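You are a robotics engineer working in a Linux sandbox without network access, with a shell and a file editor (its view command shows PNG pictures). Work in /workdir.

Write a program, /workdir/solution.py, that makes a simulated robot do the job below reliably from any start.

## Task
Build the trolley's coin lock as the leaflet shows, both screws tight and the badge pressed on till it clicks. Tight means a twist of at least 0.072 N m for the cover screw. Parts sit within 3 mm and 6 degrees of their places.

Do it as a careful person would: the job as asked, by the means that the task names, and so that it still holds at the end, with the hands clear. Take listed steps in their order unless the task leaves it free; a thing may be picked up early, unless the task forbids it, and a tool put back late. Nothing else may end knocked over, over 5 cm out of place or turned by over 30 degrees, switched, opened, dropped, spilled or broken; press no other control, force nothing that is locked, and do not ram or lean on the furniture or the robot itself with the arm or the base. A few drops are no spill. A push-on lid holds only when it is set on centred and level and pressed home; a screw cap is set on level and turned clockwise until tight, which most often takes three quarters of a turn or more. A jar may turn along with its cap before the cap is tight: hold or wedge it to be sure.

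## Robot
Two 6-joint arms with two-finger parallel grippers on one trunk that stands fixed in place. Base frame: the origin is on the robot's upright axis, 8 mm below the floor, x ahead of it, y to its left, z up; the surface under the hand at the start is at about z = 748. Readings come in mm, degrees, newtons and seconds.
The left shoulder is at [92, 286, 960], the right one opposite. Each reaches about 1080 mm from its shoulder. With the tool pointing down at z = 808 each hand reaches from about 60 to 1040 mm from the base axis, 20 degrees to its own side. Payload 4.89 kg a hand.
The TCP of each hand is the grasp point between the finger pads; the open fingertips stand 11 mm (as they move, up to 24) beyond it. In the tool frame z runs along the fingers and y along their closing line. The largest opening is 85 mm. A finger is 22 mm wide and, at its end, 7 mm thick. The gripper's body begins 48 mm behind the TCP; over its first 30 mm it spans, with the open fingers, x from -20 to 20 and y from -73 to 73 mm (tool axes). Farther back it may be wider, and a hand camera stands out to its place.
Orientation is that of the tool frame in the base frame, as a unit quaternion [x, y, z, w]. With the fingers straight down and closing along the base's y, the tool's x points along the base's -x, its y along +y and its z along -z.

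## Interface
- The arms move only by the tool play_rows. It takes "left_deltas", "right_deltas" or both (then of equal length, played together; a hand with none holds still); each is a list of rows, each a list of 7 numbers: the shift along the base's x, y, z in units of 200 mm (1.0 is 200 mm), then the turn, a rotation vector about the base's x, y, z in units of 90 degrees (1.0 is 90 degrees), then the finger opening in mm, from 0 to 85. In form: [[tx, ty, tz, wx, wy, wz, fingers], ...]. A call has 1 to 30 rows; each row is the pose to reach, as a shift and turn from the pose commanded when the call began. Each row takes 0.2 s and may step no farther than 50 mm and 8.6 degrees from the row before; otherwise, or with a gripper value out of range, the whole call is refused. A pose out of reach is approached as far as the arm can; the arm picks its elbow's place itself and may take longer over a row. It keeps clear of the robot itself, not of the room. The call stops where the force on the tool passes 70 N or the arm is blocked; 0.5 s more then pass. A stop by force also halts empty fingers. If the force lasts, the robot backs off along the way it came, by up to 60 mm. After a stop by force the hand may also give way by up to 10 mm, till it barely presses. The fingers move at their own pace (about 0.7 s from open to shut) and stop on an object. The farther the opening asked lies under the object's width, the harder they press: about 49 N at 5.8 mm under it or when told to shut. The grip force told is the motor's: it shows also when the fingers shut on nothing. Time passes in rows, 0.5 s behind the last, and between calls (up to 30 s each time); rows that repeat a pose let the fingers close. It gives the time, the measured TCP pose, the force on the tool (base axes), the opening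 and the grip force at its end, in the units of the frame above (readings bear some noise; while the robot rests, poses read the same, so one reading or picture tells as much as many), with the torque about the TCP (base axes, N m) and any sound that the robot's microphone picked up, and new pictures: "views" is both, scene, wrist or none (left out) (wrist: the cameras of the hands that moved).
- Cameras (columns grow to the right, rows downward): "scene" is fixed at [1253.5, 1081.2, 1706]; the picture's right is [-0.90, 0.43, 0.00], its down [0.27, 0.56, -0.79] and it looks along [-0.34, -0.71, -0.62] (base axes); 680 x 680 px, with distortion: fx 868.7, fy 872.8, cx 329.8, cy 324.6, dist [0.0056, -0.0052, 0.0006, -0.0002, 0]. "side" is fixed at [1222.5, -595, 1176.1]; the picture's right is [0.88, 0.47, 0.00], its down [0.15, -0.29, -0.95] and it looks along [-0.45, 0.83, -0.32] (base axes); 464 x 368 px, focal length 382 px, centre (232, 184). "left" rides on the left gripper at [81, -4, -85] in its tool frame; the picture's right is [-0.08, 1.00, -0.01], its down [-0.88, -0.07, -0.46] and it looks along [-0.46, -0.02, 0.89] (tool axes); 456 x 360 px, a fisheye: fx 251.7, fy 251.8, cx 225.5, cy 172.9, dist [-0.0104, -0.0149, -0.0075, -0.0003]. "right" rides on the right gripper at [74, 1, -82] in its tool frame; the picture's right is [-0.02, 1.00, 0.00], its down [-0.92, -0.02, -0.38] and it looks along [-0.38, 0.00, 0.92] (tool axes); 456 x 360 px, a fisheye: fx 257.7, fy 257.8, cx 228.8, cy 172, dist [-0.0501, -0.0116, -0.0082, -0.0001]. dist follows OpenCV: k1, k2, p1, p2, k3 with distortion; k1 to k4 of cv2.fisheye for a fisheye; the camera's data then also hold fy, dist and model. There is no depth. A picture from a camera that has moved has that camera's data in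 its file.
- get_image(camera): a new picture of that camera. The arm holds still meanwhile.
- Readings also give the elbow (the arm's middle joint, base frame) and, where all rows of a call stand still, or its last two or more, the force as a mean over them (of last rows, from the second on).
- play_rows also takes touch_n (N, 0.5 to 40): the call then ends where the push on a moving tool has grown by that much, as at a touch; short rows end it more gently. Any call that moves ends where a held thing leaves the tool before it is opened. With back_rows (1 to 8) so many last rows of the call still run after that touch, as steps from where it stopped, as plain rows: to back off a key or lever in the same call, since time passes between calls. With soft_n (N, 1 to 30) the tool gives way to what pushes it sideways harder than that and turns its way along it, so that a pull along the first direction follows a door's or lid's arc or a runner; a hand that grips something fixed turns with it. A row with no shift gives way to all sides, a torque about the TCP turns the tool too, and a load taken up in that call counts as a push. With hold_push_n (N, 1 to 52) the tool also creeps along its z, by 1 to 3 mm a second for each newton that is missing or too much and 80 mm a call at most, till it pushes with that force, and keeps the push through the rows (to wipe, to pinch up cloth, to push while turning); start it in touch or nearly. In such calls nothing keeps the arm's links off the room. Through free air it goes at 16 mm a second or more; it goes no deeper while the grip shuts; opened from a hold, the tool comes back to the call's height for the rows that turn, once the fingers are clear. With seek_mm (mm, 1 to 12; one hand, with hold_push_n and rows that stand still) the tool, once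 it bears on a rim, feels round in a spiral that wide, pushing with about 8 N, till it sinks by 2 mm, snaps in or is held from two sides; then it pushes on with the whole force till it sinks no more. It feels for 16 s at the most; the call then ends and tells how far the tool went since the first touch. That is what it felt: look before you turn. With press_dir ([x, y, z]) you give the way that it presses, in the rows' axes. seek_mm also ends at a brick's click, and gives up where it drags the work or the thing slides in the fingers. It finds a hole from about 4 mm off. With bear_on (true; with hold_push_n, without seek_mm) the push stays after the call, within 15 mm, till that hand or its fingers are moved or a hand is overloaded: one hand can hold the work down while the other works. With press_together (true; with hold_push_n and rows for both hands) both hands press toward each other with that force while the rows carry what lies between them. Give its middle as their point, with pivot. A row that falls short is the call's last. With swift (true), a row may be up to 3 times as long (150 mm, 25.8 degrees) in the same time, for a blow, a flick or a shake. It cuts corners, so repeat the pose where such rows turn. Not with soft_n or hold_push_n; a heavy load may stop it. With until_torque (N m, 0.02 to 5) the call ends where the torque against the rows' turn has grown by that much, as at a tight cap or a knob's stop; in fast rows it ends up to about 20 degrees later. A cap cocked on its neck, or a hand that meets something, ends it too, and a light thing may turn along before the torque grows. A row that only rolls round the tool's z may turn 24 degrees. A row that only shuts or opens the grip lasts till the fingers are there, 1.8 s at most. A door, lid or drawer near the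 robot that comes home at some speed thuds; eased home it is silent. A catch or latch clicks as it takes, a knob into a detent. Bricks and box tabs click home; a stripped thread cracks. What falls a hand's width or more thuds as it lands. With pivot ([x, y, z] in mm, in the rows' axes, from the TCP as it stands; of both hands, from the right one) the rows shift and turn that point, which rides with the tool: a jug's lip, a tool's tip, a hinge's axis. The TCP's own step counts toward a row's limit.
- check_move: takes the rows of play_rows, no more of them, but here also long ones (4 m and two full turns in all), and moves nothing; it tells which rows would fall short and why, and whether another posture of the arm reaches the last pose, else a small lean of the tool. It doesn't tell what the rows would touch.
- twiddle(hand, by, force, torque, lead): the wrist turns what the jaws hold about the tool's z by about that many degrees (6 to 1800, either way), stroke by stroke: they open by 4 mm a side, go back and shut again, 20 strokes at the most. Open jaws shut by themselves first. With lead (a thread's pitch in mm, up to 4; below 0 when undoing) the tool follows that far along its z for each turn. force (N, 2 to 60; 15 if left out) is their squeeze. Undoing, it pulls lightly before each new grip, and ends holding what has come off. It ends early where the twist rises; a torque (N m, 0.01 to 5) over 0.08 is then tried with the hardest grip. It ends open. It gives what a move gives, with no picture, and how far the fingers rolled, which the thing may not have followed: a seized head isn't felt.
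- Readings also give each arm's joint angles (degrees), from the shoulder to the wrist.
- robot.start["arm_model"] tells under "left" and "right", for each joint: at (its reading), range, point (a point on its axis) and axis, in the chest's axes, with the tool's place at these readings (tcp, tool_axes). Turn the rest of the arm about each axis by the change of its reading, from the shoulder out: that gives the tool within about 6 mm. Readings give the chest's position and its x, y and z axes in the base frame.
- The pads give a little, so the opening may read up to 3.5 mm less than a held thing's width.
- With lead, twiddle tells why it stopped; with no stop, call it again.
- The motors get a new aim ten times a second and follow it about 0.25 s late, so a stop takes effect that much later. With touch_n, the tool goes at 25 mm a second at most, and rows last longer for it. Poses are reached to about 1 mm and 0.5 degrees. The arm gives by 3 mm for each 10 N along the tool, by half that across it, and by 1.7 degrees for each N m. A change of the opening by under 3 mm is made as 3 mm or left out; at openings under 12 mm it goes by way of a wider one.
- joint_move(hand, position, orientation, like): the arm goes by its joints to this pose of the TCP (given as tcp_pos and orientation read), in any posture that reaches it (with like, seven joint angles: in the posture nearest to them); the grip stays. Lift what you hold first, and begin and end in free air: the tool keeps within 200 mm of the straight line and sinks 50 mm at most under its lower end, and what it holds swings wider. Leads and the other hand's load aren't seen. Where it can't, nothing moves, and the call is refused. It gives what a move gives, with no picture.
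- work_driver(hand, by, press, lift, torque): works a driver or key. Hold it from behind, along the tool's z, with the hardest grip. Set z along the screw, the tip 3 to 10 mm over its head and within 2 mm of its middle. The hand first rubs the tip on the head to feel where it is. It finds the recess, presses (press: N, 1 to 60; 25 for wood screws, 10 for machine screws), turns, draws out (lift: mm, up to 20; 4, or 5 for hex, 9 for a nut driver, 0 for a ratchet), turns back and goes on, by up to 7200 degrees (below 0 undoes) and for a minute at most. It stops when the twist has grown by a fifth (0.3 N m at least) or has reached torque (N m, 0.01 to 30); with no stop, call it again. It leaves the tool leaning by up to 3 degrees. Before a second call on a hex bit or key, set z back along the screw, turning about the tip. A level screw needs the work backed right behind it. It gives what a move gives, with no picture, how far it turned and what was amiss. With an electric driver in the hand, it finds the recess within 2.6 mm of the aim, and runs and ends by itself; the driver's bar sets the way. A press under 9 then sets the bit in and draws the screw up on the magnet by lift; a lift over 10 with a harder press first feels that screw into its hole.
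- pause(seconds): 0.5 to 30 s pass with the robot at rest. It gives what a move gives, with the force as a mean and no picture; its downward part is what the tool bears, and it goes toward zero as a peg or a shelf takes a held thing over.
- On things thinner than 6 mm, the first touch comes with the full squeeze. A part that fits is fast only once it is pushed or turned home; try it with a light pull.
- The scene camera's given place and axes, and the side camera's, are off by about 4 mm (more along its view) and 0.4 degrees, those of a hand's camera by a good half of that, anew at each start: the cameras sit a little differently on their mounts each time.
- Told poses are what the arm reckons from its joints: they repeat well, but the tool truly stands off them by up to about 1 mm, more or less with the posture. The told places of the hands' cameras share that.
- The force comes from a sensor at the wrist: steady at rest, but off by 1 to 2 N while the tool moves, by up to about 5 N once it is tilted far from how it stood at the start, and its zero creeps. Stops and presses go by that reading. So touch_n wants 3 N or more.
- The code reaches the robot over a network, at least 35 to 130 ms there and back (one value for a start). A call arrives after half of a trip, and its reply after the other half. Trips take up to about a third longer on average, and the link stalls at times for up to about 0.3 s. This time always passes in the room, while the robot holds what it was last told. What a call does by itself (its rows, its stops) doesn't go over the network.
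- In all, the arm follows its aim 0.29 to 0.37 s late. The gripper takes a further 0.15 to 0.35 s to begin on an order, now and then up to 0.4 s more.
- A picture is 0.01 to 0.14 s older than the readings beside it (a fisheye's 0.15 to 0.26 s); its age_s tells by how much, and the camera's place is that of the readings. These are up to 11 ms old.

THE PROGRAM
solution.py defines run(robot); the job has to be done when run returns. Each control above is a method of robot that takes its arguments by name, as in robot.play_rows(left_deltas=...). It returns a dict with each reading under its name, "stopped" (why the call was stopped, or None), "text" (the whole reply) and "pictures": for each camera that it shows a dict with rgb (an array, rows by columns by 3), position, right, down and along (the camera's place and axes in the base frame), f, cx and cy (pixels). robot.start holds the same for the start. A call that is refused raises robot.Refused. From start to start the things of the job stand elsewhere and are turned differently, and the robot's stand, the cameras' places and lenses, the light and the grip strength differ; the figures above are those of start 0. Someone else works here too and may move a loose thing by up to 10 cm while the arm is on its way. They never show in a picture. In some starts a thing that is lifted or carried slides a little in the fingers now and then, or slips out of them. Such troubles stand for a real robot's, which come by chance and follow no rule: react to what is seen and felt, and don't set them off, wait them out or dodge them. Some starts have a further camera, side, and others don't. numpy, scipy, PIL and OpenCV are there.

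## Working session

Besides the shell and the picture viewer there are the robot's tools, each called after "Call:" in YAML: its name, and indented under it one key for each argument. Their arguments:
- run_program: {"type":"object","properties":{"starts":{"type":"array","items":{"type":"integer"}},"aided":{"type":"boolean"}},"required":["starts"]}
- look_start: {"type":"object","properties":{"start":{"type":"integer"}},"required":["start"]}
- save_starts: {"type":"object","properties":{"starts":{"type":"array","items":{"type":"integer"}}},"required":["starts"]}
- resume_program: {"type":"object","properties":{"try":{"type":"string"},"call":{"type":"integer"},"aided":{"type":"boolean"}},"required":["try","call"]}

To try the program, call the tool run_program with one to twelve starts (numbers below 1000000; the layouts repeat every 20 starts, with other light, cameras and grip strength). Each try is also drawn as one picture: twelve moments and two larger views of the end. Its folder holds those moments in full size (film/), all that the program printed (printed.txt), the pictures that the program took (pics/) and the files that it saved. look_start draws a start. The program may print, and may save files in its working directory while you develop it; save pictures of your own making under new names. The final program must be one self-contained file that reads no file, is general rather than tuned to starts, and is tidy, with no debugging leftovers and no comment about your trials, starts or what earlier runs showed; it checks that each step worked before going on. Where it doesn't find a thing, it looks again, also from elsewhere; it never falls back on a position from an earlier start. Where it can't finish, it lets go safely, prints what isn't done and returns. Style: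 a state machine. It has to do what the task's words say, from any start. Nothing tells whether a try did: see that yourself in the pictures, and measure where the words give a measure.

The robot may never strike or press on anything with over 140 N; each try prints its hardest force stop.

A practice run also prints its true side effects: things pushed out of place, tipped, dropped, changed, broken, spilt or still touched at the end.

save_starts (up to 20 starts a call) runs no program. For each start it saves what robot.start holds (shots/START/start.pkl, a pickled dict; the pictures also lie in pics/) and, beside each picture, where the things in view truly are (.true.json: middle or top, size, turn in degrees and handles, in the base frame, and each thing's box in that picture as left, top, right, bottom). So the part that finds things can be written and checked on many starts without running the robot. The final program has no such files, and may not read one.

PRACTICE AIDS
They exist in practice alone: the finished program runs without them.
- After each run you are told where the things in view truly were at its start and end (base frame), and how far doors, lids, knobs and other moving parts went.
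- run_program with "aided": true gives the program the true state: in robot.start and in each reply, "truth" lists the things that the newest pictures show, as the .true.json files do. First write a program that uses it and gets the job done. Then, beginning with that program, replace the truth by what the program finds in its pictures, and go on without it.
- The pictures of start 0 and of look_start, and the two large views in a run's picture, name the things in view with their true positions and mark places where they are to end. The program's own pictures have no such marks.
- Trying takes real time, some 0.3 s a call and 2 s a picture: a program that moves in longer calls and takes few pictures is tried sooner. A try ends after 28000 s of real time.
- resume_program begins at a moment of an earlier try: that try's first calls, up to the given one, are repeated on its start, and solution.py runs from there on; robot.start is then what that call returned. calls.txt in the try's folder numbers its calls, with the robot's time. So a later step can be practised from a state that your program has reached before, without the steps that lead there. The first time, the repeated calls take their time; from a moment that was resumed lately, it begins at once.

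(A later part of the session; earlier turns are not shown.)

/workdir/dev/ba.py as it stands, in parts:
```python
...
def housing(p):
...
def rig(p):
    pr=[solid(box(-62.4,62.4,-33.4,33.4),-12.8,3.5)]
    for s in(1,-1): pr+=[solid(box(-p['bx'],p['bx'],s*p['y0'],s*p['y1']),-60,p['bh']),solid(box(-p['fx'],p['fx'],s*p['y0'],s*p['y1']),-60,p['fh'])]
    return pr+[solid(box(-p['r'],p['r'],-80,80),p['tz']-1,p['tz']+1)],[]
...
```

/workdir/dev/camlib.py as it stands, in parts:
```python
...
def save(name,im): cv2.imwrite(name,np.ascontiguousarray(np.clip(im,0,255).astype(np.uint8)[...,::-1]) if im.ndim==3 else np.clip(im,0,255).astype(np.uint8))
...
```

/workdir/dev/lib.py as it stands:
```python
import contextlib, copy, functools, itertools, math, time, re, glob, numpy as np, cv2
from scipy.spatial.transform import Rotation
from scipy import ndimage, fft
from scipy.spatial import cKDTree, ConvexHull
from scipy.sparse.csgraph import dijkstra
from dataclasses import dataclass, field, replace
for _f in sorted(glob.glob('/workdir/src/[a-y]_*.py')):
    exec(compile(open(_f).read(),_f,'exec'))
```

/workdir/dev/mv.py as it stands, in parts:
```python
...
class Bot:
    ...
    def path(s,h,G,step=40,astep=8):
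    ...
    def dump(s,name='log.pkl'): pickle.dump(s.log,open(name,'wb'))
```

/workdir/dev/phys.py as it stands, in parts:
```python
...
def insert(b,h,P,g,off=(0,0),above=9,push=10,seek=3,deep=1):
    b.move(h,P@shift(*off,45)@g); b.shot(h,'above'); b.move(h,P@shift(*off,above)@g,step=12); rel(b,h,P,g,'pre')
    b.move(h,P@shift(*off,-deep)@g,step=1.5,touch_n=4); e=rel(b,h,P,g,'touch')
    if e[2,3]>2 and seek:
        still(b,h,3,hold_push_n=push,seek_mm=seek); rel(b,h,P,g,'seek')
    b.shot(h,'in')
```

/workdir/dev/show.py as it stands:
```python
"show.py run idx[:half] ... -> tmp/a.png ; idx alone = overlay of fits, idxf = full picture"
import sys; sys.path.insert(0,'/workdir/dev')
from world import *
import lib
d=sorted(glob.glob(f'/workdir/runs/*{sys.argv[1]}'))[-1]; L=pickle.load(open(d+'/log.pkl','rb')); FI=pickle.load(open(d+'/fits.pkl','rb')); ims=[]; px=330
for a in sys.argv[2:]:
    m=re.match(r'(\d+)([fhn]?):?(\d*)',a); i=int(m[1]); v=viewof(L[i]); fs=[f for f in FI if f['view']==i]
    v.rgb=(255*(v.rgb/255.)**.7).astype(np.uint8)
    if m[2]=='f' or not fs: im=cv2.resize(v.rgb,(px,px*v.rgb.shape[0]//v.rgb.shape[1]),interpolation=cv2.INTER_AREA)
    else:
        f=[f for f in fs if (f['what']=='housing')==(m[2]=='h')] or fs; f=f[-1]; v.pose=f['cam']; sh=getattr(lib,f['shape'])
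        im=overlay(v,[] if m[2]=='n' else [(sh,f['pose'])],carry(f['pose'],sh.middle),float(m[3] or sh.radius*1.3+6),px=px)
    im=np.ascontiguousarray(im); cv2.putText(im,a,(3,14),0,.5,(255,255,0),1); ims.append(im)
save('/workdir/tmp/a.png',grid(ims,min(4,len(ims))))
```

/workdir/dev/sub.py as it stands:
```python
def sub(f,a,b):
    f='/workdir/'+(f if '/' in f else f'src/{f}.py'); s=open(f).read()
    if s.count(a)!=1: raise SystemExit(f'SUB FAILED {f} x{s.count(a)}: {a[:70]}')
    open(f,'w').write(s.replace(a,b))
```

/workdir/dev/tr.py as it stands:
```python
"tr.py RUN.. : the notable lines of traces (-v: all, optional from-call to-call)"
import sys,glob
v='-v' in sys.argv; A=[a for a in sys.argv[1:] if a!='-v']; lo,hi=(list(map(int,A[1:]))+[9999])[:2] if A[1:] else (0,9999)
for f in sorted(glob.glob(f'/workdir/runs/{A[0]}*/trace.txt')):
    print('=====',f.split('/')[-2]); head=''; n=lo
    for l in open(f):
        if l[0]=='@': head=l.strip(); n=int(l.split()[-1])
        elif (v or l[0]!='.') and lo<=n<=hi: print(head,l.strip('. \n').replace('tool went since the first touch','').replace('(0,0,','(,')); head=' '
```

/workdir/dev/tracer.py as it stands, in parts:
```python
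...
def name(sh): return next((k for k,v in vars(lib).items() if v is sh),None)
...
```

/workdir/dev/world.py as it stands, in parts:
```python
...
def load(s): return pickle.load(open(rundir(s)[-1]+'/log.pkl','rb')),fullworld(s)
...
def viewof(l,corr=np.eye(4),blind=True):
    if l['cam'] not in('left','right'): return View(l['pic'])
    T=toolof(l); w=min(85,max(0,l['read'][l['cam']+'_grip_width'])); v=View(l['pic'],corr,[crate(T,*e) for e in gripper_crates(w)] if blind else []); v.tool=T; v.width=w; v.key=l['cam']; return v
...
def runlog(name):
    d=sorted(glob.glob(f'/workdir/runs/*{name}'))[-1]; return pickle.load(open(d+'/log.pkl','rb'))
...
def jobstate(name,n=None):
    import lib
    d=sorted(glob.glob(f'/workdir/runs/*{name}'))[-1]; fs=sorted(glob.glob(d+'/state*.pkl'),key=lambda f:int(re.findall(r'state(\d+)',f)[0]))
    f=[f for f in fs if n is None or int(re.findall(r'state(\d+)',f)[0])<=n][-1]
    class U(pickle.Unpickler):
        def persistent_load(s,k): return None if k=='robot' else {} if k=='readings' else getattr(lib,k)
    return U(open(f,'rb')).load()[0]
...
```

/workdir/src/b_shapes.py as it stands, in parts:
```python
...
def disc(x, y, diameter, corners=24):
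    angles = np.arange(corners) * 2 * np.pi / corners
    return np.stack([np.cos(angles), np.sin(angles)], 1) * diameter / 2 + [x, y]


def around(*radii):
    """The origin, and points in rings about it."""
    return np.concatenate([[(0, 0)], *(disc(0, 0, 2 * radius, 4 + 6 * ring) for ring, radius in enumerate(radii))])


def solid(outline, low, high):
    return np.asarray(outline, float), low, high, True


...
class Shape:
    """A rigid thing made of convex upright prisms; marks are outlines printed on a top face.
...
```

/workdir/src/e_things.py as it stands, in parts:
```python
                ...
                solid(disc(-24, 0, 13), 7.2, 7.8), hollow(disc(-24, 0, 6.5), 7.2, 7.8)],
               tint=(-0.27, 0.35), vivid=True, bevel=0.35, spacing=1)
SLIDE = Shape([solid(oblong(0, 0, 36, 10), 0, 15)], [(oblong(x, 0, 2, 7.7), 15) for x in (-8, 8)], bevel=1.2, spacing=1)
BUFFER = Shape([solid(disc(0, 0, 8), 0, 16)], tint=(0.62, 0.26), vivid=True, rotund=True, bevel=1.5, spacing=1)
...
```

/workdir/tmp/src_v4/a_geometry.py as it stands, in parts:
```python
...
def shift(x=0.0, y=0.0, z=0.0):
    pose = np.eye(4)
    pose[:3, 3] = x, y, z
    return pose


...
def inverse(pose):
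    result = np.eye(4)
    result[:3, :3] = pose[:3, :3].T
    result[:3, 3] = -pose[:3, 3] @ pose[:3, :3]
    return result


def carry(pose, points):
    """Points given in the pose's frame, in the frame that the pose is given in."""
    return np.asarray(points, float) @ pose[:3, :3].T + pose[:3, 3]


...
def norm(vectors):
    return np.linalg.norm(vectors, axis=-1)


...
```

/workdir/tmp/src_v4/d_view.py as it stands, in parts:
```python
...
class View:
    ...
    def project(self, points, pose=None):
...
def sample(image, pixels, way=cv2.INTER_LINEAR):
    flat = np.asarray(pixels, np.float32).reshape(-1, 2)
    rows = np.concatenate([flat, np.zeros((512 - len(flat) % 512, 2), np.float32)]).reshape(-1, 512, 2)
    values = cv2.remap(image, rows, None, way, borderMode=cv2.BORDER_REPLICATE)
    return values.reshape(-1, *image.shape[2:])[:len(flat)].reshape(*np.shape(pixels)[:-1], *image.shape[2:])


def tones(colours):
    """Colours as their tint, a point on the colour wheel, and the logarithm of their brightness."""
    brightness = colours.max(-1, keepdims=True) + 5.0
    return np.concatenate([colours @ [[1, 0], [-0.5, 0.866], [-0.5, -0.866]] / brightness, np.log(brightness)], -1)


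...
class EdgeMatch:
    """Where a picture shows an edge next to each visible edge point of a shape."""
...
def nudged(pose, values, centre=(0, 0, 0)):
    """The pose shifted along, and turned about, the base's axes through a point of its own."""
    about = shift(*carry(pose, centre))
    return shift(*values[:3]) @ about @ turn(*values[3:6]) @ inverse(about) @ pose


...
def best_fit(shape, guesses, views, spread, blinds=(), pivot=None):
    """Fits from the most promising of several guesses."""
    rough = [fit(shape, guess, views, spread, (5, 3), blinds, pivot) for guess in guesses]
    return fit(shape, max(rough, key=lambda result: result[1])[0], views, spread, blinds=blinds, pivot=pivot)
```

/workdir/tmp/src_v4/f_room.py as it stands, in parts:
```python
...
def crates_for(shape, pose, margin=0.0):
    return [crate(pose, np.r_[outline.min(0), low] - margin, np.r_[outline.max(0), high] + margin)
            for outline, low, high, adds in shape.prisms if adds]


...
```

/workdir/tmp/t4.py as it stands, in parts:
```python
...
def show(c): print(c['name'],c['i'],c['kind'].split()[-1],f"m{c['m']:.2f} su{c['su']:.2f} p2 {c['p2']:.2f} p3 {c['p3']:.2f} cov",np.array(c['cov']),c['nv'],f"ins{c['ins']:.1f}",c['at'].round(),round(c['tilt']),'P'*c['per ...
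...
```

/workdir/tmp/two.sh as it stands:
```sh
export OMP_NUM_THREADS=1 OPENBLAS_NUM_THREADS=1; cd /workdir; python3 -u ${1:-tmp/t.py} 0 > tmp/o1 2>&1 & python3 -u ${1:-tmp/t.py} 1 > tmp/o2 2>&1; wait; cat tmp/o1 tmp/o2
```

View /workdir/tmp/a.png

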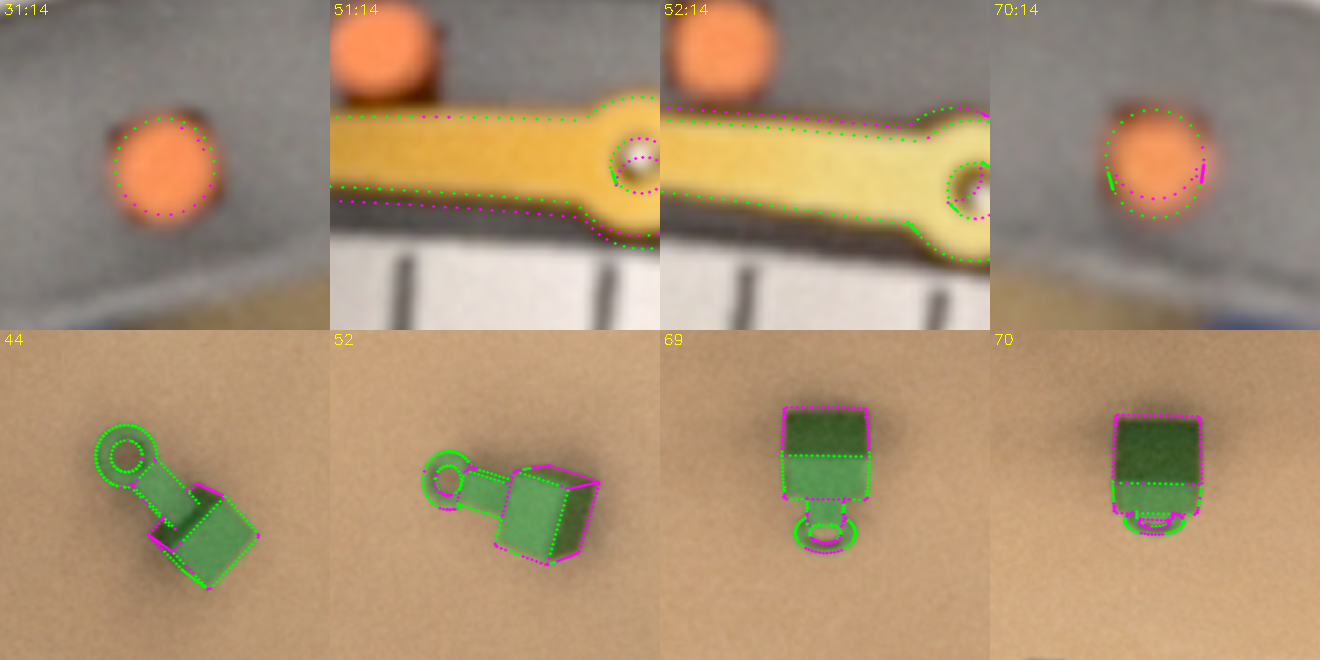

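```bash
cd /workdir && cat > tmp/tint.py <<'E'
import sys; sys.path.insert(0,'/workdir/dev')
from world import *
import lib
OUT={}
for d in sorted(glob.glob('/workdir/runs/03[5-8]*/fits.pkl')+glob.glob('/workdir/runs/029*/fits.pkl')):
    d=d[:-9]; L=pickle.load(open(d+'/log.pkl','rb')); FI=pickle.load(open(d+'/fits.pkl','rb')); n={}
    for f in FI:
        S=getattr(lib,f['shape'] or 'PAD')
        if not S.vivid or f['what'] not in('confirm','inspect','load'): continue
        T=f['pose']; m=carry(T,S.middle)
        if not any(norm(m-t['centre'])<3.5 for t in L[f['view']]['read'].get('truth',[])): continue
        k=(f['shape'],f['what']); n[k]=n.get(k,0)+1
        if n[k]>4: continue
        v=viewof(L[f['view']]); v.pose=f['cam']; e=EdgeMatch(v,S,T,2)
        outer, inner = (v.project(carry(T, e.points + side * S.outward[e.index])) for side in (1, -1))
        inward = np.sign(((inner - outer) * e.normals).sum(1, keepdims=True)) * e.normals
        c=sample(v.rgb,v.project(carry(T,e.points))+2*inward)[~S.printed[e.index]]
        if f['what']=='confirm' and len(c): OUT.setdefault(f['shape'],[]).append((d[-3:],c))
pickle.dump(OUT,open('/workdir/tmp/tint.pkl','wb'))
E
python tmp/tint.py; cat > tmp/t1.py <<'E'
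import sys; sys.path.insert(0,'/workdir/dev')
from world import *
import lib
O=pickle.load(open('/workdir/tmp/tint.pkl','rb'))
def res(t,c,hi=1.2):
    tints = tones(c)[..., :2]; depth = np.clip(tints @ t / (t @ t), 0.65, hi); return (1 / (1 + (norm(tints - depth[..., None] * t) / 0.23) ** 6)).mean()
im=np.full((600,600,3),255,np.uint8)
for k,v in O.items():
    t0=getattr(lib,k).tint; sc=lambda t,hi:np.array([res(t,c,hi) for _,c in v]); q=lambda a:np.round(np.quantile(a,[.02,.1,.5])*100)
    out=[k,t0*100,q(sc(t0,1.2))]
    for hi in (1.2,1.5):
        b=max((t0+np.array(d) for d in itertools.product(np.arange(-.15,.16,.03),repeat=2)),key=lambda t:np.log(sc(t,hi)+.05).mean()); out+=['|',b*100,q(sc(b,hi))]
    print(*out)
    for _,c in v:
        for p,cc in zip(tones(c[::8])[:,:2],c[::8]): cv2.circle(im,(int(300+p[0]*290),int(300-p[1]*290)),1,[int(x) for x in cc],-1)
for k in O: t0=getattr(lib,k).tint; cv2.circle(im,(int(300+t0[0]*290),int(300-t0[1]*290)),int(.23*290),(0,0,0),1)
save('/workdir/tmp/a.png',im)
E
python tmp/t1.py
```

```text
ANCHOR [-27.  35.] [58. 69. 90.] | [-18.  41.] [77. 81. 93.] | [-15.  35.] [76. 82. 93.]
BUFFER [62. 26.] [ 96.  99. 100.] | [56. 23.] [ 98.  99. 100.] | [47. 20.] [ 98.  99. 100.]
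PAWL [47. 45.] [ 90.  96. 100.] | [47. 42.] [ 94.  98. 100.] | [38. 33.] [ 96.  98. 100.]
DRAWER [61.  4.] [ 95.  98. 100.] | [67.  7.] [ 96.  98. 100.] | [49.  4.] [ 96.  98. 100.]
COVER [-38. -33.] [89. 90. 99.] | [-35. -30.] [89. 91. 99.] | [-29. -24.] [90. 93. 99.]
BADGE [41. 48.] [ 98.  99. 100.] | [44. 48.] [ 98.  99. 100.] | [44. 48.] [ 98.  99. 100.]
```

View /workdir/tmp/a.png

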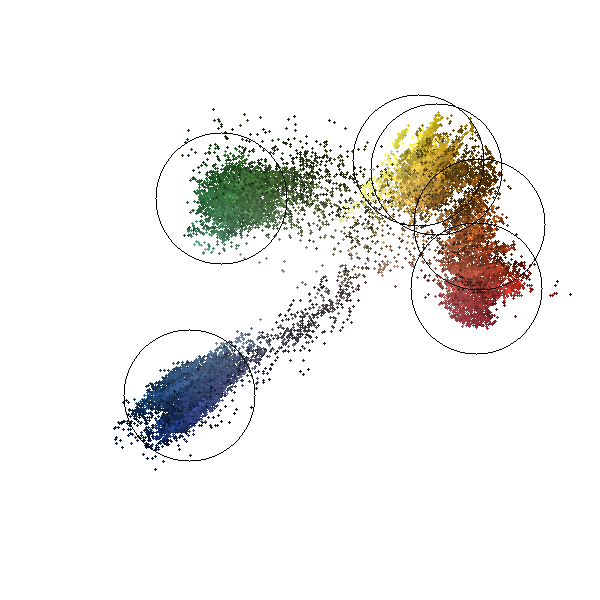

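```bash
cd /workdir && sed -i 's/tint=(-0.27, 0.35)/tint=(-0.17, 0.41)/' src/e_things.py && cat > tmp/buf.py <<'E'
"collect buffer episodes: (name, kind of episode, views, pose, blinds, true centre, tilt)"
import sys; sys.path.insert(0,'/workdir/dev')
from seeks import *
import lib
E=[]
def small(l,cam): return ({k:v for k,v in l.items()},cam)
for d in sorted(glob.glob('/workdir/runs/03[5-8]*/fits.pkl')):
    d=d[:-9]; name=d.split('/')[-1]; L=pickle.load(open(d+'/log.pkl','rb')); FI=pickle.load(open(d+'/fits.pkl','rb')); G={}
    for f in FI:
        if f['shape']=='BUFFER': G.setdefault((f['what'],f['pose'].tobytes(),L[f['view']]['tag']),[]).append(f)
    n={}
    for (what,_,tag),fs in G.items():
        fs=fs[:3]; l=L[fs[-1]['view']]; T=fs[0]['pose']; m=carry(T,BUFFER.middle)
        c=[t for f in fs for t in L[f['view']]['read'].get('truth',[]) if t['name']=='pawl buffer' and norm(m-t['centre'])<8]
        if not c: continue
        B=jobstate(name,max(l['call'],45)).bench; at=carry(inverse(B.housing),c[-1]['centre'])
        seated=norm(np.abs(at)-[24,21.2,3])<2.8 and c[-1]['tilt']<5
        k=(what,seated,tag[:5]); n[k]=n.get(k,0)+1
        if n[k]>2: continue
        E.append(dict(name=name[:3]+name[9:],what=what,seated=seated,L=[small(L[f['view']],f['cam']) for f in fs],pose=B.housing@shift(-24,21.2*np.sign(at[1]),-5) if seated else T,blinds=B.rig()+B.furniture+[b for p in B.parts if p.known and p.kind is not PAWL_BUFFER for b in crates_for(p.kind.shape,p.pose)],t=c[-1],at=at,H=B.housing))
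pickle.dump(E,open('/workdir/tmp/buf.pkl','wb'))
import collections; print(collections.Counter((e['what'],e['seated'],len(e['L']),e['t']['tilt']>45) for e in E))
E
python tmp/buf.py; cat > tmp/t1.py <<'E'
import sys; sys.path.insert(0,'/workdir/dev')
from world import *
E=pickle.load(open('/workdir/tmp/buf.pkl','rb'))
M=np.array([[1,0,.33],[-.5,.866,.33],[-.5,-.866,.33]])
F=dict(tone=lambda s:tones(s+20)*(150,150,100),rgb=lambda s:s,chroma=lambda s:s@M*(2,2,.5),tone80=lambda s:tones(s+80)*(250,250,100))
R={}
for e in E:
    g='seated' if e['seated'] and e['what'] in('inspect','search') else 'lying' if e['t']['tilt']>45 and e['what']!='load' else e['what']
    if g in('search','inspect'): continue
    vs=[]
    for l,cam in e['L']: v=viewof(l); v.pose=cam; vs.append(v)
    for fn,f in list(F.items())[int(sys.argv[1])::2]:
        for v in vs: v.tone_slopes=[cv2.Scharr(np.float32(f(cv2.GaussianBlur(v.rgb.astype(np.float32),(0,0),.5))),-1,*o)/32 for o in((1,0),(0,1))]
        for dia,bev in ((8,1.5),(8,.7),(8,0),(8.4,.7)):
            S=R.setdefault((dia,bev),None) or Shape([solid(disc(0,0,dia),0,16)],tint=(.62,.26),vivid=True,rotund=True,bevel=bev,spacing=1); R[dia,bev]=S
            T,su=fit(S,e['pose'],vs,(1,1,.3,.3,.3,.01) if g=='seated' else (3,3,.3,4,4,5),blinds=e['blinds'] if g!='load' else [])
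            row=[su]
            if g=='seated':
                T2,s2=best_fit(S,[nudged(e['pose'],(x,y,4,0,0,0)) for x,y in around(3)],vs,(3,3,3,6,6,.01),e['blinds']); top=(0,0,16); row+=[(s2-su)*(norm(carry(T2,top)-carry(e['pose'],top))>2.6)]
            R.setdefault((fn,dia,bev,g),[]).append(row)
out={}
for k,v in R.items():
    if len(k)==4: a=np.array(v); out.setdefault(k[:3],[]).append(f'{k[3]} {np.round(np.quantile(a[:,0],[.03,.15,.5])*100)}'+(f' astray {np.round(np.sort(a[:,1])[-4:]*100)}' if k[3]=='seated' else ''))
for k,v in out.items(): print(k,*sorted(v))
E
time sh tmp/two.sh tmp/t1.py
```

```text
Counter({('inspect', True, 2, False): 86, ('confirm', np.False_, 1, False): 63, ('load', np.False_, 1, False): 58, ('search', np.False_, 3, True): 12, ('load', np.False_, 1, True): 10, ('confirm', np.False_, 1, True): 9, ('search', True, 3, False): 6, ('confirm', True, 1, False): 4, ('inspect', False, 2, True): 4, ('search', np.False_, 3, False): 3, ('search', np.False_, 1, True): 3})
('tone', 8, 1.5) confirm [58. 64. 77.] load [60. 65. 70.] lying [40. 69. 80.] seated [52. 55. 62.] astray [ 7. 13. 26. 29.]
('tone', 8, 0.7) confirm [64. 69. 78.] load [57. 62. 68.] lying [37. 63. 79.] seated [59. 64. 73.] astray [ 0.  0. 12. 25.]
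('tone', 8, 0) confirm [66. 70. 78.] load [54. 58. 66.] lying [37. 65. 76.] seated [68. 75. 81.] astray [ 0.  0.  6. 14.]
('tone', 8.4, 0.7) confirm [66. 72. 77.] load [49. 57. 63.] lying [37. 58. 78.] seated [73. 77. 84.] astray [ 0.  6.  8. 10.]
('chroma', 8, 1.5) confirm [77. 82. 85.] load [52. 62. 67.] lying [40. 65. 77.] seated [69. 76. 80.] astray [ 0.  0. 10. 12.]
('chroma', 8, 0.7) confirm [75. 81. 86.] load [55. 61. 68.] lying [37. 61. 72.] seated [75. 83. 87.] astray [ 0.  0. 11. 12.]
('chroma', 8, 0) confirm [68. 76. 83.] load [52. 58. 66.] lying [38. 59. 68.] seated [75. 81. 88.] astray [ 0.  6. 15. 15.]
('chroma', 8.4, 0.7) confirm [60. 67. 77.] load [50. 58. 63.] lying [37. 51. 62.] seated [70. 76. 83.] astray [10. 14. 16. 19.]
('rgb', 8, 1.5) confirm [64. 69. 75.] load [48. 58. 66.] lying [43. 52. 73.] seated [68. 74. 78.] astray [12. 12. 14. 16.]
('rgb', 8, 0.7) confirm [62. 67. 73.] load [45. 58. 64.] lying [43. 49. 69.] seated [67. 72. 78.] astray [ 0.  9. 15. 16.]
('rgb', 8, 0) confirm [58. 64. 71.] load [44. 52. 62.] lying [41. 47. 67.] seated [61. 67. 73.] astray [10. 11. 13. 19.]
('rgb', 8.4, 0.7) confirm [56. 60. 70.] load [42. 53. 63.] lying [37. 46. 65.] seated [57. 64. 70.] astray [ 4. 10. 11. 18.]
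('tone80', 8, 1.5) confirm [55. 68. 75.] load [58. 63. 69.] lying [39. 69. 81.] seated [48. 53. 59.] astray [10. 10. 25. 26.]
('tone80', 8, 0.7) confirm [64. 72. 79.] load [56. 62. 68.] lying [36. 73. 79.] seated [55. 60. 68.] astray [ 6.  7. 19. 21.]
('tone80', 8, 0) confirm [70. 74. 80.] load [56. 60. 66.] lying [36. 70. 79.] seated [61. 67. 77.] astray [0. 5. 9. 9.]
('tone80', 8.4, 0.7) confirm [66. 71. 78.] load [53. 58. 63.] lying [36. 69. 77.] seated [65. 73. 79.] astray [0. 0. 7. 8.]
real	1m37.230s
user	3m9.269s
sys	0m0.275s
```

```bash
cd /workdir && python - <<'E'
import sys; sys.path.insert(0,'/workdir/dev')
from sub import sub
sub('d_view','''        self.slopes, self.tone_slopes = ([cv2.Scharr(np.float32(image), -1, *order) / 32 for order in ((1, 0), (0, 1))]
                                         for image in (smooth, tones(smooth + 20) * (150, 150, 100)))''','''        self.slopes, self.tint_slopes = ([cv2.Scharr(np.float32(image), -1, *order) / 32 for order in ((1, 0), (0, 1))]
                                         for image in (smooth, smooth @ np.insert(2 * COLOUR_WHEEL, 2, 1 / 6, 1)))''')
sub('d_view','view.tone_slopes','view.tint_slopes')
sub('d_view','colours @ [[1, 0], [-0.5, 0.866], [-0.5, -0.866]] / brightness','colours @ COLOUR_WHEEL / brightness')
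sub('d_view','''-------

''','''-------

COLOUR_WHEEL = np.array([[1, 0], [-0.5, 0.866], [-0.5, -0.866]])

''')
sub('e_things','rotund=True, bevel=1.5','rotund=True, bevel=1')
E
head -9 src/d_view.py | tail -6; python dev/tr.py 038_start130 -v 125 228 | cut -c1-190 | grep -v "take\|housing"
```

```text
COLOUR_WHEEL = np.array([[1, 0], [-0.5, 0.866], [-0.5, -0.866]])


class View:
    """One picture with its camera. blinds are the crates that may stand before the lens."""
===== 038_start130
@seat pawl 129 #39 load 0.78  (0.1,0,-0.3)(0.2,-1.3,-0.4) true(0.4,-0.5,-0.4)y1t0
  lower (0.2,0,0.9) F (-0.4,-0.9,0.7)
  #41 sits True 0.84 (,0) true(1.0,0.3,0.6)y1t0
@seat pawl 148 #44 load 0.79  (0.1,-0.1,0)(0,-0.6,0.1) true(-0.1,-0.2,-0.1)y-0t0
  lower (-0.3,0.1,1.1) F (-0.9,-1.4,0.4)
  #46 sits True 0.84 (,0) true(0.1,-0.1,0.8)y-0t0
@seat plate 168 #49 load 0.55  (-0.1,0,0)(0,5.7,-0.4) true(-0.3,-0.2,1.4)y0t0
  lower (0,-0.3,-0.1) F (0,-0.3,0.6)
  #51 sits True 0.74 (,0) true(0.3,-0.6,0.7)y-0t0
@seat drawer 188 #54 load 0.71  (0.1,-0.3,-0.3)(0,-0.5,0.1) true(1.2,-0.2,-0.2)y-0t0
  lower (-0.7,0.7,0.6) F (-0.8,-1.9,0.6)
  #56 sits True 0.86 (,0) true(0.1,0.3,1.0)y-0t0
@seat cover 208 #59 load 0.70  (-0.1,0,0.3)(-0.2,0.3,0.3) true(0,-0.8,0.3)y0t0
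  lower (0.9,0.1,3.2) F (1.4,-0.1,1.0)
  > the left : [0.0, 0.2, -0.2]
  TROUBLE the lock cover didn't go in
@seat cover 214 miss 215 (1.0,1.9,3.7)(0.2,0.4,-4.7) (0.2,-0.4,-0.7)
  #60 load 0.69  (0.3,-0.1,0.6)(-0.2,1.3,-0.4) true(0.1,0.1,0.8)y-0t1
  lower (0.6,0.3,1.5) F (1.1,-0.3,0.6)
  #62 sits True 0.77 (,0) true(0.3,-0.1,0.6)y-0t0
```

```bash
cd /workdir && grep -A12 "@seat cover 208" runs/038_start130/trace.txt | cut -c1-330; python - <<'E'
import sys; sys.path.insert(0,'/workdir/dev')
from world import *
L=runlog('038_start130'); B=jobstate('038_start130',230).bench
for i in (56,59,60,61,62):
    print(i,L[i]['call'],[(t['name'].split()[-1],carry(inverse(B.housing),t['centre']).round(1).tolist(),t['yaw'],t.get('tilt')) for t in L[i]['read']['truth'] if t['name'] in('pawl','guide plate','lock cover')])
E
grep -h -A8 "@seat cover" runs/02[79]*/trace.txt runs/03[5-8]*/trace.txt | grep -E "lower|tool went" | sed 's/.*lower/L/; s/F .*//; s/.*tool went/S/' | cut -c1-100 | sed -E 's/ mm along.*\[/ [/' | tr '\n' ' ' | cut -c1-3000
```

```text
@seat cover 208
.  #59 load 0.70  (-0.1,0,0.3)(-0.2,0.3,0.3) true(0,-0.8,0.3)y0t0
.  #59 housing 0.69 (-0.7,0.4,0.1)
.  lower (0.9,0.1,3.2) F (1.4,-0.1,1.0)
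.    > the left tool went since the first touch: [0.0, 0.2, -0.2]
  TROUBLE the lock cover didn't go in
@seat cover 214
  miss 215 (1.0,1.9,3.7)(0.2,0.4,-4.7) (0.2,-0.4,-0.7)
.  #60 load 0.69  (0.3,-0.1,0.6)(-0.2,1.3,-0.4) true(0.1,0.1,0.8)y-0t1
.  #60 housing 0.58 (-0.2,-0.5,0.1)
.  lower (0.6,0.3,1.5) F (1.1,-0.3,0.6)
@inspect cover 222
.  #62 housing 0.72 (1.1,0.5,0.1)
56 197 [('pawl', [-14.3, -13.2, 5.8], 83.0, 0), ('pawl', [-13.3, 12.1, 5.8], 84.0, 0), ('plate', [-13.7, -1.0, 15.8], 83.0, 0), ('cover', [-107.0, 202.5, -46.2], 93.0, 0)]
59 210 [('pawl', [-14.3, -13.2, 5.8], 83.0, 0), ('pawl', [-13.3, 12.1, 5.8], 84.0, 0), ('plate', [-13.7, -1.0, 15.8], 83.0, 0), ('cover', [-0.6, -1.5, 54.8], 83.0, 0)]
60 218 [('pawl', [-14.3, -13.2, 5.8], 83.0, 0), ('pawl', [-14.0, 10.0, 5.8], 92.0, 0), ('plate', [-13.7, -1.0, 15.8], 85.0, 0), ('cover', [-0.7, -0.5, 56.8], 83.0, 1)]
61 223 [('pawl', [-14.3, -13.2, 5.8], 83.0, 0), ('pawl', [-14.0, 10.0, 5.8], 92.0, 0), ('plate', [-13.7, -1.0, 15.8], 85.0, 0), ('cover', [0.3, -0.4, 13.8], 83.0, 0)]
62 225 [('pawl', [-14.3, -13.2, 5.8], 83.0, 0), ('pawl', [-14.0, 10.0, 5.8], 92.0, 0), ('plate', [-13.7, -1.0, 15.8], 85.0, 0), ('cover', [0.3, -0.4, 13.8], 83.0, 0)]
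L (0.1,-0.4,2.2)  L (-0.2,-0.1,1.0)  L (-0.3,0.1,-0.5)  L (0.2,0,0.1)  L (1.0,-0.3,1.5)  L (0.5,0.5,0.1)  L (-0.4,0,1.5)  L (0.5,0.3,0.6)  L (0.8,0.3,0.1)  L (0.4,-0.4,2.6)  S since the first touch: [-0.8, 0.8, -3.0] L (0.1,0.3,2.7)  S since the first touch: [-1.0, 0.1, -2.9] L (0,-0.3,0.4)  L (-0.2,0.2,-0.2)  L (0,-0.1,0)  L (0.4,-0.2,0.1)  L (0.3,0.1,-0.3)  L (0.5,0.2,4.3)  S since the first touch: [-1.9, 0.6, -4.1] L (0.1,0,-0.2)  L (0.2,0.1,0)  L (0.4,-0.4,0.1)  L (0.2,-0.2,2.3)  L (0,-0.4,-0.3)  L (0.2,0.5,2.5)  S since the first touch: [-0.9, -0.4, -0.3] L (0.2,-0.5,3.0)  S since the first touch: [-1.1, 1.0, -2.1] L (-0.6,-0.5,0.3)  L (-0.1,0.2,0.3)  L (0.2,0.1,1.7)  L (1.3,-0.2,-0.1)  L (-0.3,0.4,-0.2)  L (1.0,-0.1,0.5)  L (0.9,0.1,3.2)  S since the first touch: [0.0, 0.2, -0.2] L (0.6,0.3,1.5)  L (0,-0.1,-0.4)  
```

```bash
cd /workdir && python dev/tr.py 038_start131 200 400 | cut -c1-160 | awk '/rummage/{n++; if(n>6) next} {print}' | head -36; python - <<'E'
import sys; sys.path.insert(0,'/workdir/dev')
from world import *
L=runlog('038_start131'); i=next(i for i,l in enumerate(L) if l['tag']=='seek_part lock cover'); print(i,[t for t in L[i]['read']['truth'] if t['name']=='lock cover'])
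import os; os.system(f'python dev/show.py 038_start131 {i}f {i+1}f {i+2}f {len(L)-1}f')
E
```

```text
===== 038_start131
@seat cover 247 DROPPED at (-1.0,-1.0,67.0) -> [-64.  44.  -8.] t56
@seek_part cover 249 rummage [67, 68, 69] 0.04@[716 169 744]/150 0.04@[771 157 867]/89 0.03@[788  69 810]/90 true(-12.1,-16.2,54.8)y-90t53
  rummage [70, 71, 72] 0.07@[704 154 760]/174 0.06@[726 141 877]/91 0.03@[706 141 816]/172 true(-0.4,-1.4,38.7)y-27t53
  rummage [73, 74, 75] 0.09@[760 129 875]/89 0.09@[740 161 813]/91 0.06@[786  85 875]/89 true(-56.3,23.9,-76.3)y-24t53
  rummage [76, 77, 78] 0.04@[691 140 805]/90 0.02@[720 144 861]/92 0.02@[759 172 761]/12 true(-5.3,-27.4,-44.5)y-3t178
  rummage [79, 80, 81] 0.25@[686 114 760]/178 0.03@[719 120 760]/177 0.01@[773  80 855]/93 true(-0.2,-1.5,0.5)y20t178
  rummage [82, 83, 84]
  TROUBLE the lock cover wasn't found
@approach cover 358 miss 368 (-2.0,-0.9,17.2)(-1.0,-2.9,0.2) (4.3,-2.9,-36.2)
  miss 369 (3.4,0.9,-17.9)(1.0,2.9,-0.5) (-0.5,0.1,-1.3)
  take left cost 137 [ 686   56  787 -169    0    0] (-56.7, -12, 4) w 2.9/2.6 F 77.8 closer 0
  TROUBLE the left arm was stopped (it touches something)
@set_down cover 369 miss 370 (-2.3,-0.6,16.9)(-1.0,-2.7,0.6) (6.2,-4.0,-35.2)
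  miss 371 (1.7,0.7,-16.1)(0.9,2.7,-0.6) (0.7,-0.2,-3.2)
  TROUBLE the left arm was stopped (it touches something)
@set_down cover 371 miss 372 (-0.9,-1.0,16.4)(-0.8,-2.6,0.4) (7.5,-1.3,-34.9)
  miss 373 (0.2,0.7,-13.7)(0.7,1.9,-0.7) (-2.8,0.9,-10.5)
  TROUBLE the left arm was stopped (it touches something)
@set_down cover 373 miss 374 (0,-0.6,14.4)(-1.1,-1.9,0.9) (6.5,-2.9,-36.8)
  miss 375 (-0.6,0.5,-12.4)(0.9,1.6,-0.3) (-2.5,-1.5,-14.9)
  TROUBLE the left arm was stopped (it touches something)
@set_down cover 375 miss 376 (1.2,-1.0,12.4)(-0.6,-1.4,0) (6.7,-2.3,-37.6)
  miss 377 (0,-0.2,-10.8)(0.6,1.4,-0.3) (-0.3,2.9,-18.5)
  TROUBLE the left arm was stopped (it touches something)
@set_down cover 377 miss 378 (-0.2,0.4,10.7)(-0.8,-1.6,0.6) (7.5,-1.6,-39.7)
  miss 379 (-0.5,1.6,-8.8) (-1.0,-2.8,-23.4)
  TROUBLE the left arm was stopped (it touches something)
@set_down cover 379 SLID 380 (-2.2,-0.1,3.3) tilt 167 157
  miss 380 (,8.4)(-0.8,-0.9,0.7) (5.7,-5.7,-40.3)
  miss 381 (-0.5,0.8,-6.1) (1.2,-6.2,-29.4)
  TROUBLE the left arm was stopped (it touches something)
@set_down cover 381 miss 382 (0.1,-0.3,6.7) (5.8,-7.4,-41.6)
  TROUBLE the left arm was stopped (it touches something)
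@set_down cover 383 SLID 384 (-2.7,0.3,2.7) tilt 157 148
  TROUBLE the left arm was stopped (it touches something)
67 [{'name': 'lock cover', 'centre': [705.0, 159.0, 799.0], 'size': [58.0, 116.0, 28.0], 'yaw': 64.0, 'tilt': 56, 'foot_top_z': [747.0, 852.0]}]
```

View /workdir/tmp/a.png

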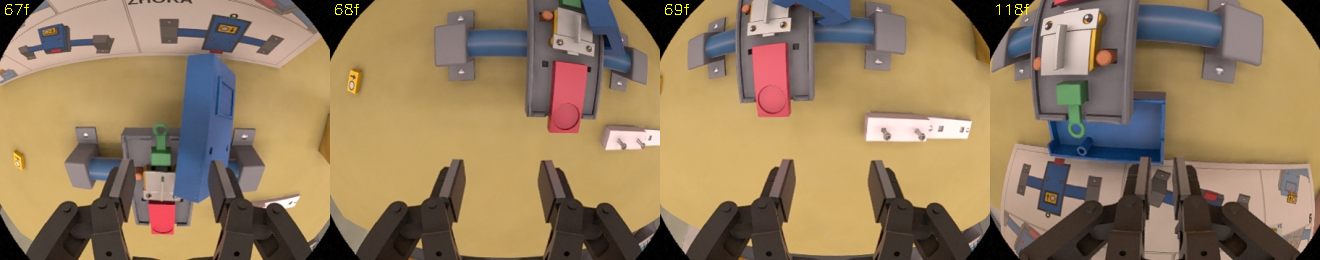

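```bash
cd /workdir && wc -l src/*.py
```

```text
    19 src/_head.py
    82 src/a_geometry.py
   157 src/b_shapes.py
    68 src/c_kinematics.py
   199 src/d_view.py
   113 src/d_vsearch.py
    60 src/e_things.py
   131 src/f_room.py
   173 src/g_arm.py
   118 src/h_parts.py
   244 src/i_grasps.py
   275 src/j_bench.py
   200 src/k_hands.py
   320 src/m_job.py
  2159 total
```

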